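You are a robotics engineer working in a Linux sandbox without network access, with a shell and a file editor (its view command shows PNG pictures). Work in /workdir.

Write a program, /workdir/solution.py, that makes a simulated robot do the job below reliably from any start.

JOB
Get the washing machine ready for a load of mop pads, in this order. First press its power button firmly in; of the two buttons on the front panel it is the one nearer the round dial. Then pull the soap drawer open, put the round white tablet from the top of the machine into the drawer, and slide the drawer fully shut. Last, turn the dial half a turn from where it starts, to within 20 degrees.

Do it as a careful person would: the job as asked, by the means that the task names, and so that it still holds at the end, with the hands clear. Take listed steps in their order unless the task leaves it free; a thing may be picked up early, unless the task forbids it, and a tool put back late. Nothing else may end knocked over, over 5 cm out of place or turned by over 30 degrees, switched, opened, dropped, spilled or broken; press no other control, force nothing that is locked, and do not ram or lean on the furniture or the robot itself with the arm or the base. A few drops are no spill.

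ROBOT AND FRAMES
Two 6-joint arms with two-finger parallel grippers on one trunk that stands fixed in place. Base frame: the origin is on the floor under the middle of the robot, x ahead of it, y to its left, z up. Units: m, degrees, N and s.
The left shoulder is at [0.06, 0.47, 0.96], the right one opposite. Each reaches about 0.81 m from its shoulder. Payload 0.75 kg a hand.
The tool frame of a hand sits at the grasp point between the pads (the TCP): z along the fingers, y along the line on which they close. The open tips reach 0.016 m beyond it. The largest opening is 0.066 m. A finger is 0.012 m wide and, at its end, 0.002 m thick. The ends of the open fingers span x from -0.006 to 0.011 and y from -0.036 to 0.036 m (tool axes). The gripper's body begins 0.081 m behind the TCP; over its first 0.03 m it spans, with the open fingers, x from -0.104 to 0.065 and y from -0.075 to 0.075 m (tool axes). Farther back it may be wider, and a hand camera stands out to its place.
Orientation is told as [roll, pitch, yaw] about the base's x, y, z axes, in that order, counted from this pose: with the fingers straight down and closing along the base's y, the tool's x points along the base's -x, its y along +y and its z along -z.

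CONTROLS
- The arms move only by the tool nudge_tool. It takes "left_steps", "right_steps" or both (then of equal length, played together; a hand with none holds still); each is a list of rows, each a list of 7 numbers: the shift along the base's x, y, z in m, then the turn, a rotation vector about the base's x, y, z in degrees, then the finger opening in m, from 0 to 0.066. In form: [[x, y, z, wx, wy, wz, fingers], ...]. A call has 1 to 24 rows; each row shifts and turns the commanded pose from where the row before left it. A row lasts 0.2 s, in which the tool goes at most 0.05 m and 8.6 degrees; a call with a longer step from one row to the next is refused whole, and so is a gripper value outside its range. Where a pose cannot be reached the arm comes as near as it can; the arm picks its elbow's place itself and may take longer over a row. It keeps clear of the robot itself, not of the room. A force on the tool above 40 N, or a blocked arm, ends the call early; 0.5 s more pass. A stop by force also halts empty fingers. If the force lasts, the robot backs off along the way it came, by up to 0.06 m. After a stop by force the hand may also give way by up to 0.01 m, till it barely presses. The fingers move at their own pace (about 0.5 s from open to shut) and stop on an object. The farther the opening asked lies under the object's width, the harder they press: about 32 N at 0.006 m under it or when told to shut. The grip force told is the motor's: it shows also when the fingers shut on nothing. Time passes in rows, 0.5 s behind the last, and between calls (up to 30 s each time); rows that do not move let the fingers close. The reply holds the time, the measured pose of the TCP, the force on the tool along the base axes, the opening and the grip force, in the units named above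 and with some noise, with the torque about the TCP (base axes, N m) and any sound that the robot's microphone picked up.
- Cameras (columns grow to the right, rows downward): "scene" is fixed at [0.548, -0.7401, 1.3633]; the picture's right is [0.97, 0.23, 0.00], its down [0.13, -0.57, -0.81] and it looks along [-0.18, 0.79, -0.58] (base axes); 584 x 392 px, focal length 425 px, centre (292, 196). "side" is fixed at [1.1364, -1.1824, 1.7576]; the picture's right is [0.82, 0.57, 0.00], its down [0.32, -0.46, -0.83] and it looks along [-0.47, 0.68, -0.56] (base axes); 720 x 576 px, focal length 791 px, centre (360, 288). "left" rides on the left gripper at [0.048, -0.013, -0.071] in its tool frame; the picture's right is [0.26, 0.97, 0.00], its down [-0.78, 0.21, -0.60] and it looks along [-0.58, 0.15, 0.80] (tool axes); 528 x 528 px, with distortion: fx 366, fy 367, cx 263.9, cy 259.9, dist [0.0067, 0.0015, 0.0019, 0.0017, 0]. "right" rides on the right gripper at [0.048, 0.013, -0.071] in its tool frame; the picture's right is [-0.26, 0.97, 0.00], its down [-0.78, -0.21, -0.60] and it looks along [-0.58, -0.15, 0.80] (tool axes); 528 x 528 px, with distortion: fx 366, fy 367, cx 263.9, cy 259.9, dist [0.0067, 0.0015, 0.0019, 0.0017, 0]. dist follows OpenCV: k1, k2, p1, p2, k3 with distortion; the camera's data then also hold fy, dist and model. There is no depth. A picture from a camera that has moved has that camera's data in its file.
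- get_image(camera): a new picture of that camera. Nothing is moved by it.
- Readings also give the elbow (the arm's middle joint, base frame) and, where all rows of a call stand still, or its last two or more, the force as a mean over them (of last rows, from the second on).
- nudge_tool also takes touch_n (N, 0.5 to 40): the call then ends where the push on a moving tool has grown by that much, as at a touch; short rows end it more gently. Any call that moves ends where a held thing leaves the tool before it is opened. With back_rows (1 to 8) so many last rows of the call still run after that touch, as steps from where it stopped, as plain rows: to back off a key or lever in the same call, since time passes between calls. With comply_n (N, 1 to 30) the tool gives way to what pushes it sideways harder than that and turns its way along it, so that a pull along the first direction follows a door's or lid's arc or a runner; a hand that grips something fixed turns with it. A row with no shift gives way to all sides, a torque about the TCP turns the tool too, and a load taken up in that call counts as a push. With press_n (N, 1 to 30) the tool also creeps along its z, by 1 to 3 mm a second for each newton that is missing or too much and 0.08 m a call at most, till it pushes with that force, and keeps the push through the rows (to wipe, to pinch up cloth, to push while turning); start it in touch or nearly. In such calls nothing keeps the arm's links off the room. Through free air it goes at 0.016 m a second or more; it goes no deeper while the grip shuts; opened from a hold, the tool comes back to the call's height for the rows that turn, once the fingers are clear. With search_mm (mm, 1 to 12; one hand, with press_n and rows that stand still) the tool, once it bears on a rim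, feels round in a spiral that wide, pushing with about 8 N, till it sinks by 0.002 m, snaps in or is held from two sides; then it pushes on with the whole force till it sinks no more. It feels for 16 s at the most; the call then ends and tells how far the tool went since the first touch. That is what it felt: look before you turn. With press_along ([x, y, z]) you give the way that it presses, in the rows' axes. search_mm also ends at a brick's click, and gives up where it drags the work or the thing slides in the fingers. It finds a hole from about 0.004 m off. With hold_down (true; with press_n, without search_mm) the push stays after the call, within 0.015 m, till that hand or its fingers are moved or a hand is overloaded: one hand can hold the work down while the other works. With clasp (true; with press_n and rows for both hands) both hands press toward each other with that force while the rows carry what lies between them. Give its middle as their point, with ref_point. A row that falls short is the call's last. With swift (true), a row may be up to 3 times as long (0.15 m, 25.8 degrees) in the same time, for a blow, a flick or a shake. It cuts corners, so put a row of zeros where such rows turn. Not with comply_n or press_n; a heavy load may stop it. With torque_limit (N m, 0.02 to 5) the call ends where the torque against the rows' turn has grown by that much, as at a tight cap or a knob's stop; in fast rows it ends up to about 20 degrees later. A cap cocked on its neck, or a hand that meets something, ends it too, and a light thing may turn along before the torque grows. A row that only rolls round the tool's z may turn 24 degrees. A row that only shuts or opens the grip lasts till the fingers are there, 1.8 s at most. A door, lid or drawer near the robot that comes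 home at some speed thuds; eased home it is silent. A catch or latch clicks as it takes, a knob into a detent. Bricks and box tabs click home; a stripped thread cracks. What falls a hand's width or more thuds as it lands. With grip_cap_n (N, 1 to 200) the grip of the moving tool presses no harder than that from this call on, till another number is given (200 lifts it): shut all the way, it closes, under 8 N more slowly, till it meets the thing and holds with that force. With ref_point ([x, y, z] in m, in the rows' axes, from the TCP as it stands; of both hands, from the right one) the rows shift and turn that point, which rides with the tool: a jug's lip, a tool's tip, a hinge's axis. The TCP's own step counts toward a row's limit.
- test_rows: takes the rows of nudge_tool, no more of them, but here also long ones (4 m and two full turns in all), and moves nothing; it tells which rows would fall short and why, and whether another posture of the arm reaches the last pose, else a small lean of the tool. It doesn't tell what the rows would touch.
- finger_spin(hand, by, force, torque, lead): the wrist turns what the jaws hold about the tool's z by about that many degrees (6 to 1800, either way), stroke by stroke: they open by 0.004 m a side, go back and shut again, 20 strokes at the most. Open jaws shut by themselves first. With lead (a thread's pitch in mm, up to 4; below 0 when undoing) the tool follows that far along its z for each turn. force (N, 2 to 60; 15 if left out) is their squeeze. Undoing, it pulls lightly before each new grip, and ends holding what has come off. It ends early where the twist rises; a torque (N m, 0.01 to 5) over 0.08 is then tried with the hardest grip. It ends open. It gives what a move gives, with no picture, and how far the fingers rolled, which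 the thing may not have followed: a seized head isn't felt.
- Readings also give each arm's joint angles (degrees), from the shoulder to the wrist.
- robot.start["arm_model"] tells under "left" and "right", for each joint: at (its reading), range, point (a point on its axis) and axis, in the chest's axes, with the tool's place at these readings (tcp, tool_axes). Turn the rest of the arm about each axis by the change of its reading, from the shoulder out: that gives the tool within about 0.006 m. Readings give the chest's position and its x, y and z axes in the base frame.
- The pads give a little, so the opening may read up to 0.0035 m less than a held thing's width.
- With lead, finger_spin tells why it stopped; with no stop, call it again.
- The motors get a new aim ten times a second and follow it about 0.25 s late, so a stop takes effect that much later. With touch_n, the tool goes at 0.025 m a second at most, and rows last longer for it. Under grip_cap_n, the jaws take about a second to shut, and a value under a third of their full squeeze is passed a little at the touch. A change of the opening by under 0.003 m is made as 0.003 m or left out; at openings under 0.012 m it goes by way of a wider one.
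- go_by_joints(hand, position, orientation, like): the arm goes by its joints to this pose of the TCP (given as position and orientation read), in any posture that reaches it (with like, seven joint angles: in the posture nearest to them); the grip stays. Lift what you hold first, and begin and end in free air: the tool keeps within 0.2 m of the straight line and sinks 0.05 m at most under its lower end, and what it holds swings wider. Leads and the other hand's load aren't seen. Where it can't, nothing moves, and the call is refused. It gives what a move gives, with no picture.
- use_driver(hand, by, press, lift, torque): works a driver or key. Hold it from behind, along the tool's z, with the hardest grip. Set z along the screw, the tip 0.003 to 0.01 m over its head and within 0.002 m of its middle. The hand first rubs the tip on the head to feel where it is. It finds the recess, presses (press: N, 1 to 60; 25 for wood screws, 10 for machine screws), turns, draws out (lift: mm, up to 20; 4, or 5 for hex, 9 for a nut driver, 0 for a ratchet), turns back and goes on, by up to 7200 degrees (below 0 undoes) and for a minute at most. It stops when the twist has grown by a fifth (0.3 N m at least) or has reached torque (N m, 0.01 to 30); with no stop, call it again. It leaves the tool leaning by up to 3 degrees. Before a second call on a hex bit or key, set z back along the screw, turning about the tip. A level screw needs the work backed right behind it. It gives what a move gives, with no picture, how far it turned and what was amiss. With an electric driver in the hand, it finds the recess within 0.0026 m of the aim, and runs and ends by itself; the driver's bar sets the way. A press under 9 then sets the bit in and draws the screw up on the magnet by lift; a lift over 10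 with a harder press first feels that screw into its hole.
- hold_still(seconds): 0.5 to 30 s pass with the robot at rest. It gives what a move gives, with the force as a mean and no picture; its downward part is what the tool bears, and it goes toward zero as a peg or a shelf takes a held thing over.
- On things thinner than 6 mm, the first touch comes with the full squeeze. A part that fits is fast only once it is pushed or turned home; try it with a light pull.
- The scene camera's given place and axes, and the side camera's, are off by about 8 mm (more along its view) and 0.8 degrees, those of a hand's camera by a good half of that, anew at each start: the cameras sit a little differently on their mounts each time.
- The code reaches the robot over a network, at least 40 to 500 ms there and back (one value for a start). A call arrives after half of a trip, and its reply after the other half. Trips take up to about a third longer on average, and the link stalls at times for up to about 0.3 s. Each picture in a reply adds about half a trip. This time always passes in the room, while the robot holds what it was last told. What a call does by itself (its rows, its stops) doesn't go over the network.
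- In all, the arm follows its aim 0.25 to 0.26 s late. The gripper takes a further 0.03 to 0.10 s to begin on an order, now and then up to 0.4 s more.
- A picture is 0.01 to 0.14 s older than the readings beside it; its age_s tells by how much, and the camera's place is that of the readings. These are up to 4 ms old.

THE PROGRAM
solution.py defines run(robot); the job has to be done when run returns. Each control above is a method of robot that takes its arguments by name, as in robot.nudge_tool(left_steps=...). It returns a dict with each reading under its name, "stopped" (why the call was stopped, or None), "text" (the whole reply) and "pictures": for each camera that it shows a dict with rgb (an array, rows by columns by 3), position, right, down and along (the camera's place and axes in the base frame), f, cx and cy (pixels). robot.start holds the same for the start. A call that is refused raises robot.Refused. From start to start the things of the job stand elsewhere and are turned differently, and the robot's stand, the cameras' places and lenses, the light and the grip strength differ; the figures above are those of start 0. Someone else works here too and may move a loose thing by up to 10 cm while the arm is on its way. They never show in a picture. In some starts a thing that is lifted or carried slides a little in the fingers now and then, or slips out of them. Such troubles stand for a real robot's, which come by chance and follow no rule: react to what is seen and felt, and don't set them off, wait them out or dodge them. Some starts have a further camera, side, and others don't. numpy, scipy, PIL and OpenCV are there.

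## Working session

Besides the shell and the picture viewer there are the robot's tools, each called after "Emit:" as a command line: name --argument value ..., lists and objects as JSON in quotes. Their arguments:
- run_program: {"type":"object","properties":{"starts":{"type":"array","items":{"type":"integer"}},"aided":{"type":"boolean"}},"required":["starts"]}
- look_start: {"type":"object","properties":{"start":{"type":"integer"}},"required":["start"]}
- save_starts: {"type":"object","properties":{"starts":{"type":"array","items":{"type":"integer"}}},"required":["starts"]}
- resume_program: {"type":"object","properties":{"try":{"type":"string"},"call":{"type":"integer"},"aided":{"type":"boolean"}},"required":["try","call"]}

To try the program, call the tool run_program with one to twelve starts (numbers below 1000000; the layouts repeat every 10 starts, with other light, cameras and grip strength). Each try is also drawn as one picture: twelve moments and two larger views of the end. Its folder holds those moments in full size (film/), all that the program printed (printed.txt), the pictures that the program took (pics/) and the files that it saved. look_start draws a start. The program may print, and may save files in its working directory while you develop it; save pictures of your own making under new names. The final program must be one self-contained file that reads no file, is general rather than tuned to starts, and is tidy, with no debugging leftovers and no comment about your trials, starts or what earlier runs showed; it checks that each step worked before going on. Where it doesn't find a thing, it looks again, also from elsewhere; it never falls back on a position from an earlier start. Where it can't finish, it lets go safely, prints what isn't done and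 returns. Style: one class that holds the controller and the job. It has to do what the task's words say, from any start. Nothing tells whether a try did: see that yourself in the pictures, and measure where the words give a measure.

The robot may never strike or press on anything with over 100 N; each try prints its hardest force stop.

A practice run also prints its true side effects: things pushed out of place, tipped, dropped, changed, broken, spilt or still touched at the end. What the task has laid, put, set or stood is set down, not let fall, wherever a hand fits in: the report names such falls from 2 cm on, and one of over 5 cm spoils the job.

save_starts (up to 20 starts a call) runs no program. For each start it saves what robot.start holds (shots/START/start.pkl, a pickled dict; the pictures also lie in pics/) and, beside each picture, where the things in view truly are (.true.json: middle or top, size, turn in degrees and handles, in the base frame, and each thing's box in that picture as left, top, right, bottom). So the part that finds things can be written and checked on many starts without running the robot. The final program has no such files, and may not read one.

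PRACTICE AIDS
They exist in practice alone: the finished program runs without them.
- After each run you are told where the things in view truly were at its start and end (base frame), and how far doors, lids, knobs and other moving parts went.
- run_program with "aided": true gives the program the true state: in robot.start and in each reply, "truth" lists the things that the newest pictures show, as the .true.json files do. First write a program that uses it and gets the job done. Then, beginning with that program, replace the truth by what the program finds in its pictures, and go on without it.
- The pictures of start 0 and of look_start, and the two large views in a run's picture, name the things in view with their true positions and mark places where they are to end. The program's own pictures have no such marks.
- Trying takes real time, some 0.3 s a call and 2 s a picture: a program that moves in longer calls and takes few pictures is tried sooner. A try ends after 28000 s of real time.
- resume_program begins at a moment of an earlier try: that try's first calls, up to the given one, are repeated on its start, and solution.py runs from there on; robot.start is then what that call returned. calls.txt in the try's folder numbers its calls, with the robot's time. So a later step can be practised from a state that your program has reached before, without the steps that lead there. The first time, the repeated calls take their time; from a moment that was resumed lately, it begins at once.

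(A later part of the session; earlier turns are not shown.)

View /workdir/pics/m.png

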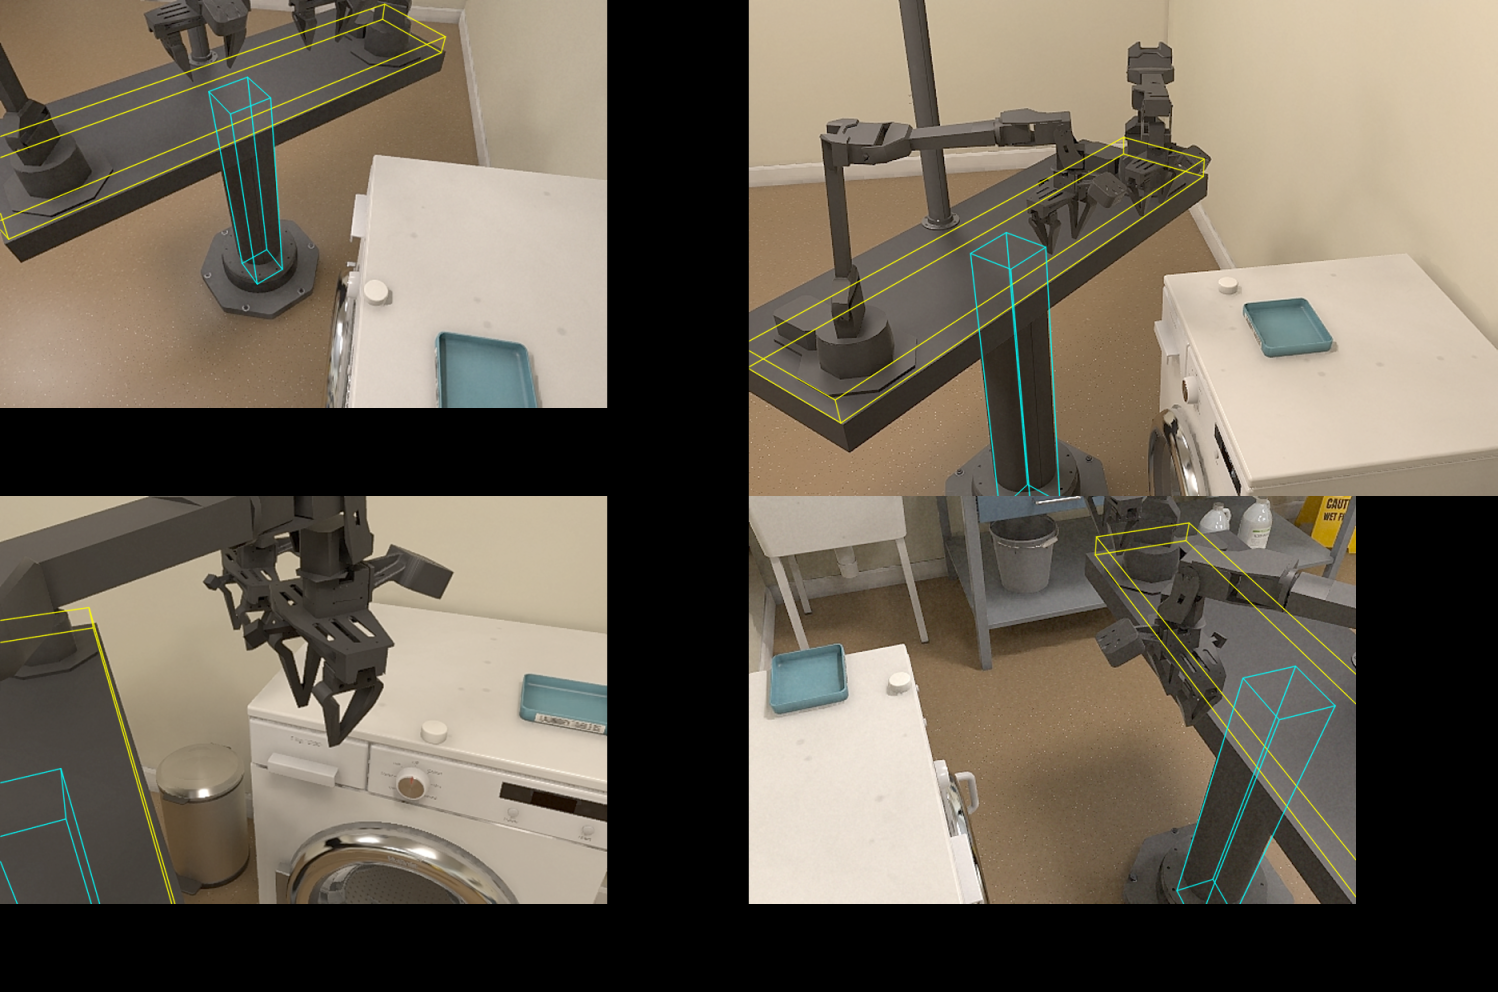

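```bash
cd /workdir && ls -la && cat lib.py && cat body.py
```

```text
total 96
drwxr-xr-x  6 agent agent  4096 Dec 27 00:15 .
drwxr-xr-x 22 root  root   4096 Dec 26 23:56 ..
-rw-r--r--  1 agent agent  2178 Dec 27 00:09 body.py
-rw-r--r--  1 agent agent  1065 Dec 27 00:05 cam.py
-rw-r--r--  1 agent agent  1275 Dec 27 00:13 fing.py
-rw-r--r--  1 agent agent   897 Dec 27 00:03 kin.py
-rw-r--r--  1 agent agent  3369 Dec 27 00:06 lib.py
-rw-r--r--  1 agent agent  2816 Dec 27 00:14 mba.py
-rw-r--r--  1 agent agent   992 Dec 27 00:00 mont.py
-rw-r--r--  1 agent agent   875 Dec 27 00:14 mp.pkl
-rw-r--r--  1 agent agent  1023 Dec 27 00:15 ov.py
drwxr-xr-x  2 agent agent  4096 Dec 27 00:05 pics
-rw-r--r--  1 agent agent   527 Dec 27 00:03 rm.py
drwxr-xr-x  7 agent agent  4096 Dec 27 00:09 runs
drwxr-xr-x 22 agent agent  4096 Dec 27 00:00 shots
-rw-r--r--  1 agent agent  5547 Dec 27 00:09 solution.py
drwxr-xr-x  3 agent agent  4096 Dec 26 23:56 start0
-rw-r--r--  1 agent agent   784 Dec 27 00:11 tips0.py
-rw-r--r--  1 agent agent   687 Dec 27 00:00 tr.py
-rw-r--r--  1 agent agent 11035 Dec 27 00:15 trk.py
-rw-r--r--  1 agent agent   709 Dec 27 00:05 zoom.py
import numpy as np, pickle
from scipy.spatial.transform import Rotation as Rot
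np.set_printoptions(precision=4,suppress=True,linewidth=200)
R0=np.diag([-1.,1,-1])
UP=np.array([0,0,1.])
def ori2R(o): return Rot.from_euler('xyz',o,degrees=True).as_matrix()@R0
def R2ori(R): return Rot.from_matrix(R@R0.T).as_euler('xyz',degrees=True)
def frame(z,x):
    z=np.array(z,float); z/=np.linalg.norm(z); x=np.array(x,float); x-=z*(x@z); x/=np.linalg.norm(x)
    return np.column_stack([x,np.cross(z,x),z])
def rot(axis,deg):
    a=np.asarray(axis,float); return Rot.from_rotvec(a/np.linalg.norm(a)*np.radians(deg)).as_matrix()
LO=np.array([-175,-104,0,2,-175,-105,-175.]); HI=np.array([175,70,0,178,175,126,175.])
def ik(h,p,R):
    s=1 if h=='right' else -1
    w=p-0.1997*R[:,2]-np.array([0.06,-0.47*s,0.96])
    r=np.hypot(w[0],w[1]); d=np.hypot(r,w[2]); A=np.hypot(0.3,0.0596); Bq=0.3; off=np.arctan2(0.0596,0.3)
    if d>=A+Bq: return []
    a1=np.arctan2(w[1],w[0])
    e=np.arccos((d*d-A*A-Bq*Bq)/(2*A*Bq)); a2=np.arctan2(r,w[2])-np.arctan2(Bq*np.sin(e),A+Bq*np.cos(e))-off; a4=e+off
    M=Rot.from_euler('ZY',[a1,a2+a4]).as_matrix().T@R
    a6=np.arccos(np.clip(M[2,2],-1,1)); a5=np.arctan2(M[1,2],M[0,2]); a7=np.arctan2(M[2,1],-M[2,0])
    out=[]
    for k in (0,1):
        q=np.degrees([s*a1,a2,0,a4,s*(a5+k*np.pi),a6*(1-2*k),s*(a7+k*np.pi)]); q=(q+180)%360-180
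        out.append(q)
    return out
def margin(q): return np.delete(np.minimum(q-LO,HI-q),2).min()
class B:
    def __init__(s,robot):
        s.r=robot; s.last=robot.start; s.log=[]
        s.cmd={h:s.pose(h) for h in('left','right')}
    def pose(s,h): return np.array(s.last[h+'_position']),ori2R(s.last[h+'_orientation'])
    def rep(s,tag,h,p,R):
        p1,R1=s.pose(h)
        print(tag,h,np.round(p,3),'err',np.round(p1-p,4),np.round(Rot.from_matrix(R1@R.T).as_rotvec(degrees=True),1),s.last['stopped'],s.last[h+'_joint angles'],s.last[h+'_contact_force'],'g',s.last[h+'_gripper_width'],s.last[h+'_grip_force'],[ (k,v) for k,v in s.last.items() if 'sound' in k or 'heard' in k])
    def move(s,h,p,R,g=0.066,v=0.03,**kw):
        p0,Ra=s.cmd[h]; d=p-p0; w=Rot.from_matrix(R@Ra.T).as_rotvec(degrees=True)
        n=int(max(1,np.ceil(np.linalg.norm(d)/v),np.ceil(np.linalg.norm(w)/8)))
        rows=[[*(d/n),*(w/n),g]]*n
        rows=[[float(a) for a in r] for r in rows]
        while rows:
            s.last=s.r.nudge_tool(**{h+'_steps':rows[:24]},**kw); rows=rows[24:]
            if s.last['stopped']: break
        s.cmd[h]=(p,R) if not s.last['stopped'] else s.pose(h)
        s.rep('move',h,p,R)
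    def joints(s,h,p,R,k=None):
        qs=[q for q in ik(h,p,R)]
        q=max(qs,key=margin) if k is None else qs[k]
        s.last=s.r.go_by_joints(hand=h,position=[float(a) for a in p],orientation=[float(a) for a in R2ori(R)],like=[float(a) for a in q])
        s.cmd[h]=(p,R); s.rep('joints',h,p,R); print('   wanted',np.round(q,1))
    def shot(s,c):
        r=s.r.get_image(camera=c); s.log.append((c,r,dict(s.last,pictures=None))); return r
    def settle(s,h,p,R,g=0.066,n=3,tol=0.002):
        for i in range(n):
            p1,R1=s.pose(h); e=p-p1
            if np.linalg.norm(e)<tol: break
            s.move(h,s.cmd[h][0]+e,R@R1.T@s.cmd[h][1],g)
            print('   left',np.round(s.pose(h)[0]-p,4))
    def rel(s,h,d,g,**kw):
        s.move(h,s.cmd[h][0]+d,s.cmd[h][1],g,**kw)
def run(robot):
    b=B(robot)
    T={t['name']:t for t in robot.start['truth']}
    dial=T['washing machine program dial']
    n=np.array(dial['axis']); n/=np.linalg.norm(n); up=UP; u=np.cross(n,up)
    o=np.array(dial['pivot'])
    def P(uu,v,z): 
        q=o+v*n+uu*u; q[2]=z; return q
    def Z(pitch,yaw=0): return rot(UP,yaw)@(n*np.cos(np.radians(pitch))-up*np.sin(np.radians(pitch)))
    def extra(): print('   ',[l for l in b.last['text'].split('\n') if not l.startswith(('left_','right_','chest','clock','right joints'))],b.last['right_wrist_torque'])
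    h='right'
    try:
        c=robot.start['pictures']['scene']
        al=c['along']; dn=c['down']; rt=c['right']
        mid=c['position']+0.36*(al+0.25*rt+0.05*dn)
        view=(mid-c['position'])/np.linalg.norm(mid-c['position'])
        z=rt+0.5*dn; z-=view*(z@view); z/=np.linalg.norm(z)
        for x in (view,np.cross(view,z)):
            R=frame(z,x); p=mid+0.05*z
            print(ik(h,p,R))
            try:
                b.joints(h,p,R); b.rel(h,0*n,0.04); b.shot('scene'); b.shot('side')
            except robot.Refused as e: print(e)
        b.joints(h,P(0.1,-0.2,0.88),frame(Z(30),-up),1)
        R=frame(Z(15),-up)
        b.move(h,P(0.155,-0.06,0.768),R,g=0); b.settle(h,P(0.155,-0.06,0.768),R,g=0); b.shot(h)
        b.rel(h,n*0.025,0); b.settle(h,P(0.155,-0.035,0.768),R,g=0); b.shot(h)
        for i in range(6):
            b.rel(h,n*0.005,0,v=0.0025); extra(); r=b.shot(h); print([t.get('now') for t in r['truth'] if 'power' in t['name']])
        b.rel(h,-n*0.06,0.066); extra(); b.shot(h)
        b.rel(h,-n*0.03,0.066); b.shot(h)
        R=frame(Z(0),u)
        b.move(h,P(0,-0.07,0.776),R); b.settle(h,P(0,-0.07,0.776),R); b.shot(h)
        b.rel(h,n*0.04,0.066); b.settle(h,P(0,-0.022,0.776),R); b.shot(h)
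        b.rel(h,0*n,0.0); extra(); b.shot(h)
        for i in range(8):
            b.move(h,b.cmd[h][0],rot(n,-15 if False else 15)@b.cmd[h][1],0.0); extra(); r=b.shot(h); print([t.get('now') for t in r['truth'] if 'dial' in t['name']])
        b.rel(h,0*n,0.066); extra()
        b.rel(h,-0.05*n,0.066); b.shot(h)
    finally:
        pickle.dump(b.log,open('log.pkl','wb'))
```

```bash
cd /workdir && cat trk.py && cat mba.py && cat tr.py mont.py rm.py && nproc && free -g
```

```text
import numpy as np, cv2
from types import SimpleNamespace as NS
from scipy.spatial.transform import Rotation as Rot
from lib import ori2R
BINS=16
def rv(w): return Rot.from_rotvec(w).as_matrix()
def make_view(p):
    K=np.array([[p['f'],0,p['cx']],[0,p.get('fy',p['f']),p['cy']],[0,0,1.]])
    rgb=np.ascontiguousarray(p['rgb'],dtype=np.uint8)
    if 'dist' in p:
        mx,my=cv2.initUndistortRectifyMap(K,np.array(p['dist'],float),None,K,rgb.shape[1::-1],cv2.CV_32F)
        rgb=cv2.remap(rgb,mx,my,cv2.INTER_LINEAR,borderMode=cv2.BORDER_REPLICATE)
    R=Rot.from_matrix(np.column_stack([p['right'],p['down'],p['along']])).as_matrix()
    return NS(rgb=rgb,K=K,R=R,t=np.array(p['position'],float),free=np.ones(rgb.shape[:2],bool))
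def white(rgb):
    l=np.log(cv2.GaussianBlur(rgb.astype(np.float32),(0,0),1.0)+25)
    return l[...,2]+0.8*(l[...,2]-l[...,0])
def bright(rgb):
    return np.log(cv2.GaussianBlur(rgb.astype(np.float32),(0,0),1.0)[...,:2].mean(2)+25)
def grads(v,img,thr=0.018):
    v.gx=cv2.Sobel(img,cv2.CV_32F,1,0)/8; v.gy=cv2.Sobel(img,cv2.CV_32F,0,1)/8
    gx=cv2.GaussianBlur(v.gx,(0,0),0.9); gy=cv2.GaussianBlur(v.gy,(0,0),0.9)
    e=cv2.Canny((gx*4000).astype(np.int16),(gy*4000).astype(np.int16),thr*2400,thr*4000,L2gradient=True)>0
    e&=v.free
    ang=np.arctan2(-gy,-gx)*BINS/(2*np.pi)
    v.dt=[]
    for k in range(BINS):
        m=(e&(np.abs((ang-k+BINS/2)%BINS-BINS/2)<0.9)).astype(np.uint8)
        n,lab,st,_=cv2.connectedComponentsWithStats(m)
        keep=st[:,4]>=7; keep[0]=False
        v.dt.append(cv2.distanceTransform((~keep[lab]).astype(np.uint8),cv2.DIST_L2,3))
    v.dt=np.array(v.dt); v.e=e
def seg(a,b,dark,A,B=(0,0,0),sig=0.001,n=30,name=''):
    a=np.array(a,float);b=np.array(b,float)
    s=(np.arange(n)+.5)/n; P=a+np.outer(s,b-a); o=np.ones((n,1))
    return NS(P=P,T=o*(b-a)/n,D=o*dark,A=o*A,B=o*B,sig=sig,name=name)
def arc(c,r,sign,sig,n,a0=0,a1=360,name='',lean=0):
    a=np.radians(a0+(a1-a0)*(np.arange(n)+.5)/n); rad=np.c_[np.cos(a),0*a,np.sin(a)]; tan=np.c_[-np.sin(a),0*a,np.cos(a)]
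    return NS(P=c+r*rad,T=tan*r*np.radians(a1-a0)/n,D=sign*rad,A=np.array([0,-1.,0])*(1-lean)+lean*rad,B=0*rad,sig=sig,name=name)
def join(parts):
    m=NS(**{k:np.vstack([getattr(p,k) for p in parts]) for k in 'PTDAB'})
    m.sig=np.concatenate([np.full(len(p.P),p.sig) for p in parts]); m.id=np.concatenate([np.full(len(p.P),i) for i,p in enumerate(parts)])
    m.names=[p.name for p in parts]
    return m
def project(K,Y):
    return Y[...,:2]/np.maximum(Y[...,2:],1e-3)*[K[0,0],K[1,1]]+K[:2,2]
def sight(v,m,R,t,pad=0):
    """visible samples: index, pixel, unit normal to the dark side, length in px"""
    w=t-m.P; wl=np.linalg.norm(w,axis=1)
    Y=(m.P-t)@R; x=project(v.K,Y); H,W=v.free.shape
    a=(m.A*w).sum(1)/wl; b=(m.B*w).sum(1)/wl
    ok=((a>0)!=(b>0))&(Y[:,2]>0.02)&(x[:,0]>3-pad)&(x[:,0]<W-4+pad)&(x[:,1]>3-pad)&(x[:,1]<H-4+pad)
    ok&=(np.abs(m.B).sum(1)>0)|(a>0.15)
    i=np.flatnonzero(ok)
    if pad==0: i=i[v.free[x[i,1].astype(int),x[i,0].astype(int)]]
    tx=project(v.K,Y[i]+m.T[i]@R)-x[i]; ln=np.linalg.norm(tx,axis=1)+1e-9
    n=np.c_[-tx[:,1],tx[:,0]]/ln[:,None]
    n*=np.sign(((project(v.K,Y[i]+1e-4*m.D[i]@R)-x[i])*n).sum(1))[:,None]
    return i,x[i],n,ln
def search(v,m,R,t,S,rng,pad=40,taus=(24,16,11,8,5,3.5),N=1500):
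    """cross-entropy search for the camera's offset (rotation, shift) with prior covariance S"""
    i,x,n,ln=sight(v,m,R,t,pad)
    if len(i)<10: return np.zeros(6),0
    w=ln*np.minimum(1,0.0015/m.sig[i])**0.5
    c=np.cumsum(w); j=np.searchsorted(c,np.linspace(0,c[-1],222)[1:-1]); i=i[j]; n=n[j]
    k=np.round(np.arctan2(n[:,1],n[:,0])*BINS/(2*np.pi)).astype(int)%BINS
    H,W=v.free.shape; Si=np.linalg.inv(S); L=np.linalg.cholesky(S)
    def score(d,tau):
        Y=(m.P[i]-t-d[:,None,3:])@(rv(d[:,:3])@R); x=np.round(project(v.K,Y)).astype(int)
        ins=(x[...,0]>=0)&(x[...,0]<W)&(x[...,1]>=0)&(x[...,1]<H)
        xx=np.clip(x[...,0],0,W-1); yy=np.clip(x[...,1],0,H-1); ins&=v.free[yy,xx]
        s=np.where(ins,1/(1+(v.dt[k,yy,xx]/tau*2)**2),0.3)
        return s.mean(1)-0.004*((d@Si)*d).sum(1)
    d=rng.normal(size=(3*N,6))@L.T*1.1; d[0]=0
    for it,tau in enumerate(taus):
        s=score(d,tau); top=d[np.argsort(-s)[:60]]
        a=top[rng.integers(0,60,(3,N))]
        d=np.vstack([top,a[0]+0.35*(a[1]-a[2])*rng.normal(size=(N,1))+rng.normal(size=(N,6))@L.T*0.25*0.7**it])
    s=score(d,taus[-1]); return d[np.argmax(s)],s.max()
def match(v,x,n,r):
    o=np.arange(-r-1,r+1.5,1.0,dtype=np.float32); tn=np.c_[-n[:,1],n[:,0]]; g=0
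    for s in (-2,0,2):
        q=(x+s*tn)[:,None]+o[None,:,None]*n[:,None]; q=q.astype(np.float32)
        g=g+np.stack([cv2.remap(a,q[...,0],q[...,1],cv2.INTER_LINEAR) for a in (v.gx,v.gy)],-1)/3
    gn=-(g*n[:,None]).sum(-1); gt=np.abs((g*tn[:,None]).sum(-1))
    c=gn[:,1:-1]; peak=(c>=gn[:,:-2])&(c>gn[:,2:])&(c>0.010)&(gt[:,1:-1]<0.45*c)
    val=np.where(peak,np.sqrt(np.abs(c))*np.exp(-0.5*(o[1:-1]/(0.7*r))**2),0); j=val.argmax(1); a=np.arange(len(x))
    l,c,h=gn[a,j],gn[a,j+1],gn[a,j+2]
    return o[j+1]+np.clip(0.5*(l-h)/np.minimum(l-2*c+h,-1e-9),-.5,.5),val[a,j]>0
def jac(v,P,R,t,n):
    Y=(P-t)@R; f=np.array([v.K[0,0],v.K[1,1]])
    g=np.c_[n*f/Y[:,2:],-(n*f*Y[:,:2]).sum(1)/Y[:,2]**2]@R.T
    return np.c_[np.cross(g,P-t),-g],Y[:,2]
def refine(v,m,R0,t0,S,d,radii=(7,5,4,3,3)):
    Si=np.linalg.inv(S); out=None
    for r in radii:
        R,t=rv(d[:3])@R0,t0+d[3:]
        i,x,n,ln=sight(v,m,R,t)
        if len(i)<5: return None
        e,ok=match(v,x,n,r); J,z=jac(v,m.P[i],R,t,n)
        sg=np.hypot(m.sig[i]*v.K[0,0]/z,0.5)
        tot=np.bincount(m.id[i],ln*ok)[m.id[i]]
        w0=ok*ln/np.maximum(25,np.sqrt(25*tot))/sg**2; st=np.zeros(6)
        for _ in range(4):
            w=w0/(1+((e-J@st)/np.maximum(1.2*sg,0.3*r))**2); Hh=(J.T*w)@J
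            st=np.linalg.solve(Hh+Si,(J.T*w)@e-Si@d)
        d=d+st; res=e-J@st; good=ok&(np.abs(res)<np.maximum(2*sg,1.5))
        out=NS(d=d,H=Hh,C=np.linalg.inv(Hh+Si),R=rv(d[:3])@R0,t=t0+d[3:],share=(ln*good).sum()/ln.sum(),px=(ln*good).sum(),i=i,x=x+e[:,None]*n,n=n,ok=ok,good=good,w=w,res=res,z=z,ln=ln)
    return out
def draw(v,m,R,t,fit=None,k=1):
    im=cv2.resize(v.rgb,None,fx=k,fy=k,interpolation=cv2.INTER_CUBIC); fr=cv2.resize(v.free.astype(np.uint8),None,fx=k,fy=k,interpolation=0)>0
    im[~fr]=im[~fr]*0.7+np.array([0,0,70])
    i,x,n,ln=sight(v,m,R,t); good=set(fit.i[fit.good]) if fit else set()
    for a,b in zip(i,x): cv2.circle(im,tuple(int(q) for q in np.round((b+.5)*k-.5)),0 if k==1 else 1,(0,255,0) if a in good else (255,0,0),-1)
    return im
# fingers
FP=dict(xa=0.0078,xb=-0.0021,z=0.016,ta=0.0015,ia=0.0,ax=0.199,ay=0.442,bx=0.352,by=0.096)
def finger_model(w,p=FP):
    parts=[]
    for s in (-1,1):
        a=np.array([p['xa'],s*(w/2+p['ia']),p['z']]); b=np.array([p['xb'],s*w/2,p['z']]); a2=a+[0,s*p['ta'],0]; N=(0,0,-1)
        parts+=[seg(a+.12*(b-a),b+.12*(a-b),(0,0,-1),N,sig=0.0002,n=14,name='tip'),
                seg(a2+0.002*np.array([p['ax'],s*p['ay'],-1]),a2+0.025*np.array([p['ax'],s*p['ay'],-1]),(-1,0,0),N,sig=0.0003,n=24,name='outer'),
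                seg(b+0.002*np.array([-p['bx'],s*p['by'],-1]),b+0.045*np.array([-p['bx'],s*p['by'],-1]),(0,s,0),N,sig=0.0003,n=44,name='inner')]
    return join(parts)

def ba(V,build,p,keys,psig):
    """one Gauss-Newton step on the model's parameters, camera poses marginalised"""
    n=len(keys); Hp=np.diag([1/psig.get(k,0.02)**2 for k in keys]); bp=np.zeros(n); cache={}
    for v in V:
        f=v.fit
        if f is None: continue
        key=getattr(v,'state',None)
        if key not in cache:
            m0=build(p,key); dP=[]
            for k in keys:
                q=dict(p); q[k]+=1e-5; dP.append((build(q,key).P-m0.P)/1e-5)
            cache[key]=m0,np.array(dP)
        m0,dP=cache[key]
        J,z=jac(v,m0.P[f.i],f.R,f.t,f.n); Jp=np.einsum('kij,ij->ik',dP[:,f.i],-J[:,3:])
        Si=np.linalg.inv(v.S); A=(J.T*f.w)@J+Si; Bm=(J.T*f.w)@Jp; g=(J.T*f.w)@f.res-Si@f.d
        Hp+=(Jp.T*f.w)@Jp-Bm.T@np.linalg.solve(A,Bm); bp+=(Jp.T*f.w)@f.res-Bm.T@np.linalg.solve(A,g)
    st=np.linalg.solve(Hp,bp)
    for k,x in zip(keys,st): p[k]+=x
    return dict(zip(keys,np.sqrt(np.diag(np.linalg.inv(Hp)))))
def mask_fingers(v,Rm,tm,w,pad=5):
    m=np.zeros(v.free.shape,np.uint8)
    for s in(-1,1):
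        X=np.array([[.008,0,.016],[-.0022,0,.016],[.008,.002,.016],[.0165,.020,-.026],[.0165,.004,-.026],[-.026,.006,-.048],[-.026,.028,-.048],[.028,.006,-.048],[.028,.028,-.048],[-.02,.007,-.065],[-.02,.028,-.065],[.015,.007,-.065],[.015,.028,-.065]])
        X[:,1]=s*(X[:,1]+w/2)
        for part in (X[:7],X[3:]):
            x=np.clip(project(v.K,(part-tm)@Rm),-2e4,2e4)
            cv2.fillConvexPoly(m,cv2.convexHull(x.astype(np.int32)),1)
    v.free=cv2.dilate(m,np.ones((2*pad+1,)*2,np.uint8))==0
MP={'W': 0.3, 'vb': 0.0015, 'vl': 0.0068, 'top': 0.8501, 'vB': 0.5519, 'z0': 0.0221, 'du0': 0.1301, 'du1': 0.2782, 'dz0': 0.7809, 'dz1': 0.8104, 'dv': -0.0005, 'zt': 0.8258, 'zl': 0.8304, 'zb': 0.7287, 'zbb': 0.7248, 'us': -0.076, 'ud': -0.0797, 'rr': 0.23, 'rz': 0.4432, 'rv': 0.0026, 'dr': 0.0204, 'dvv': -0.0211, 'Wl': 0.2988, 'vs': 0.0032, 'ul': -0.297, 'dth': 0.018, 'hu0': -0.24, 'hu1': -0.13, 'hz0': 0.74, 'hz1': 0.762, 'hv': -0.026, 'tz': 0.805, 't0': -0.268, 't1': -0.093, 'd1': -0.183, 'd2': -0.138, 'tw': 0.003, 'tv': 0.024}
X_,Y_,Z_=np.eye(3)
def machine(p,D=0):
    D=D or 0
    g=NS(**p); W=g.W; F=-Y_; P=[]
    c=[(g.du0,g.dv,g.dz0),(g.du1,g.dv,g.dz0),(g.du1,g.dv,g.dz1),(g.du0,g.dv,g.dz1)]
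    for k,(dk,n) in enumerate(((Z_,50),(-X_,14),(-Z_,50),(X_,14))): P.append(seg(c[k],c[(k+1)%4],dk,F,sig=0.0004,n=n,name='disp%d'%k))
    c=[(-g.Wl,g.vl,g.top),(g.Wl,g.vl,g.top),(g.Wl,g.vB,g.top),(-g.Wl,g.vB,g.top)]
    for k,o in enumerate((F,X_,Y_,-X_)): P.append(seg(c[k],c[(k+1)%4],o+Z_,o,Z_,sig=0.0015,n=150 if k==0 else 80,name='lid%d'%k))
    for s in(-1,1):
        P.append(seg((s*W,g.vb,0.03),(s*W,g.vb,0.72),F+s*X_,F,s*X_,sig=0.0015,n=120,name='vert%d'%s))
        P.append(seg((s*W,g.vB,0.03),(s*W,g.vB,0.82),Y_+s*X_,Y_,s*X_,sig=0.003,n=50,name='back%d'%s))
        P.append(seg((s*W,g.vb,g.z0),(s*W,g.vB,g.z0),-Z_,s*X_,sig=0.004,n=30,name='sfoot%d'%s))
    P.append(seg((-W,g.vb,g.z0),(W,g.vb,g.z0),-Z_,F,sig=0.004,n=40,name='foot'))
    lo=-0.29 if D==0 else -0.065; n=int((0.29-lo)/0.004)
    P.append(seg((lo,g.vs,g.zt),(0.29,g.vs,g.zt),Z_,F,sig=0.0012,n=n,name='ptop'))
    P.append(seg((lo,g.vl,g.zl),(0.29,g.vl,g.zl),-Z_,F,sig=0.0012,n=n,name='lidlow'))
    P.append(seg((lo,g.vs,g.zb),(0.29,g.vs,g.zb),-Z_,F,sig=0.0012,n=n,name='pbot'))
    P.append(seg((lo,g.vb,g.zbb),(0.29,g.vb,g.zbb),Z_,F,sig=0.0012,n=n,name='bodytop'))
    P.append(seg((g.us,g.vs,0.733),(g.us,g.vs,0.821),-X_,F,sig=0.001,n=30,name='pleft'))
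    if D==0: P.append(seg((g.ud,g.vs,0.733),(g.ud,g.vs,0.821),X_,F,sig=0.001,n=30,name='dright'))
    P.append(arc(np.array([0,g.rv,g.rz]),g.rr,-1,0.001,240,name='ring',lean=0.7))
    P.append(arc(np.array([0,g.dvv,0.776]),g.dr,-1,0.0005,50,name='dial'))
    return join(P)
from trk import *
from mont import load,mont
from tr import truth
import pickle,glob,sys
np.set_printoptions(precision=4,suppress=True,linewidth=200)
rng=np.random.default_rng(0)
def mframe(T):
    d=T['washing machine program dial']; n=np.round(np.array(d['axis'])); n/=np.linalg.norm(n); u=np.cross(n,[0,0,1.]); 
    return np.column_stack([u,n,[0,0,1]]),np.array([d['pivot'][0],d['pivot'][1],0])
SF=np.diag([np.radians(0.3)**2]*3+[0.0035**2]*3)
def mount(d,h):
    v=make_view(d['pictures'][h]); Rt=ori2R(d[h+'_orientation']); R=Rt.T@v.R; t=Rt.T@(v.t-d[h+'_position']); grads(v,bright(v.rgb))
    m=finger_model(d[h+'_gripper_width']); f=refine(v,m,R,t,SF,search(v,m,R,t,SF,rng,N=400)[0])
    return NS(R=f.R,t=f.t,R0=R,t0=t)
def prep(p,c,rd,mt,M,tag):
    v=make_view(p); v.tag=tag; v.cam=c
    if c in mt:
        m=mt[c]; mask_fingers(v,m.R,m.t,rd[c+'_gripper_width']); Rt=v.R@m.R0.T; v.tool=(Rt,v.t-Rt@m.t0); v.t=v.t+Rt@(m.t-m.t0); v.R=Rt@m.R; v.mt=m; v.q=rd[c+'_joint angles']; v.force=rd[c+'_contact_force']
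        v.S=np.diag([np.radians(2.2)**2]*3+[0.008**2]*3)
    else: v.S=np.diag([np.radians(0.6)**2]*3+[0.007**2]*3)
    v.M=M; v.R=M[0].T@v.R; v.t=M[0].T@(v.t-M[1]); grads(v,white(v.rgb)); v.dt=np.minimum(v.dt,255).astype(np.uint8)
    return v
def views_start(s):
    d=load(s); M=mframe(truth(s)); mt={h:mount(d,h) for h in('left','right')}
    return [prep(p,c,d,mt,M,(s,c)) for c,p in d['pictures'].items()]
def views_run(run,s,sel=None):
    d=load(s); M=mframe(truth(s)); mt={h:mount(d,h) for h in('left','right')}
    L=pickle.load(open(glob.glob(f'runs/{run}*_start{s}')[0]+'/log.pkl','rb'))
    return [prep(r['pictures'][c],c,rd,mt,M,(run,k)) for k,(c,r,rd) in enumerate(L) if c in mt and (sel is None or k in sel)]
if __name__=='__main__':
    V=views_run('002',0,range(7))+views_run('003',0)
    for s in range(10): V+=views_start(s)
    p=dict(MP); keys=[k for k in p][:25]; keys=[k for k in keys if k not in('W','dv')]
    for it in range(9):
        m=machine(p)
        for v in V:
            if it in(0,3,6): d,v.sc=search(v,m,v.R,v.t,v.S,rng)
            else: d=v.fit.d if v.fit else np.zeros(6)
            v.fit=refine(v,m,v.R,v.t,v.S,d,(12,9,7,7) if it<4 else (6,4,3))
        sd=ba(V,machine,p,keys,dict(top=0.0005,Wl=0.001))
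        print({k:round(float(p[k]),4) for k in keys},np.mean([v.fit.share for v in V if v.fit]).round(3))
    print({k:round(float(x),4) for k,x in sd.items()})
    for v in V: print(v.tag,round(v.sc,2),round(v.fit.share,2),int(v.fit.px),np.degrees(v.fit.d[:3]).round(1),(v.fit.d[3:]*1000).round(1),np.degrees(np.sqrt(np.diag(v.fit.C))[:3]).round(2),(np.sqrt(np.diag(v.fit.C))[3:]*1000).round(1))
    m=machine(p); pickle.dump(p,open('mp.pkl','wb'))
    mont([draw(v,m,v.fit.R,v.fit.t,v.fit) for v in V[0:3]+V[4:5]+V[7:10]+V[14:16]],3,'pics/m.png')
import json,glob,pickle,numpy as np
def truth(s):
    T={}
    for f in glob.glob(f'shots/{s}/pics/*.true.json'):
        for t in json.load(open(f))['things']:
            T[t['name']]=t
    return T
if __name__=='__main__':
  for s in range(20):
    T=truth(s); d=pickle.load(open(f'shots/{s}/start.pkl','rb'))
    print('---',s, list(d['pictures']), d['pictures']['scene']['position'], d['pictures']['scene']['along'], d['pictures']['scene']['f'],d['pictures']['scene']['rgb'].shape, d['left_position'], d['right_position'], d['chest position'])
    if s<12:
      for n in sorted(T):
        t=T[n]; print('   ',n,{k:v for k,v in t.items() if k not in('name','box','moves','tilt')})
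import pickle, numpy as np, cv2, sys
def load(s): return pickle.load(open(f'shots/{s}/start.pkl','rb'))
def mont(ims, cols, name, scale=1.0):
    h=max(i.shape[0] for i in ims); w=max(i.shape[1] for i in ims)
    rows=(len(ims)+cols-1)//cols
    M=np.zeros((rows*h,cols*w,3),np.uint8)
    for k,i in enumerate(ims):
        if i.ndim==2: i=np.dstack([i]*3)
        M[(k//cols)*h:(k//cols)*h+i.shape[0],(k%cols)*w:(k%cols)*w+i.shape[1]]=i
    if scale!=1: M=cv2.resize(M,None,fx=scale,fy=scale,interpolation=cv2.INTER_AREA if scale<1 else cv2.INTER_CUBIC)
    cv2.imwrite(name,M[...,::-1])
if __name__=='__main__':
    for cam in ['scene','left','right','side']:
        ims=[]
        for s in range(10):
            d=load(s)
            if cam in d['pictures']:
                i=np.array(d['pictures'][cam]['rgb']).copy()
                cv2.putText(i,str(s),(10,30),0,1,(255,255,0),2)
                ims.append(i)
        mont(ims,3 if cam in('scene','side') else 4,f'pics/m_{cam}.png')
import sys,glob,cv2,numpy as np
from mont import mont
run=sys.argv[1]; cam=sys.argv[2]; a=int(sys.argv[3]) if len(sys.argv)>3 else 0; b=int(sys.argv[4]) if len(sys.argv)>4 else 100
cols=int(sys.argv[5]) if len(sys.argv)>5 else 3
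run=glob.glob(f'runs/{run}*')[0]
fs=sorted(glob.glob(f'{run}/pics/*_{cam}.png'))[a:b]
ims=[]
for f in fs:
    i=cv2.imread(f)[...,::-1].copy(); cv2.putText(i,f.split('/')[-1][:-4],(5,20),0,0.6,(255,255,0),1); ims.append(i)
mont(ims,cols,'pics/m.png',float(sys.argv[6]) if len(sys.argv)>6 else 1.0)
2
               total        used        free      shared  buff/cache   available
Mem:               3           0           3           0           0           3
Swap:              0           0           0
```

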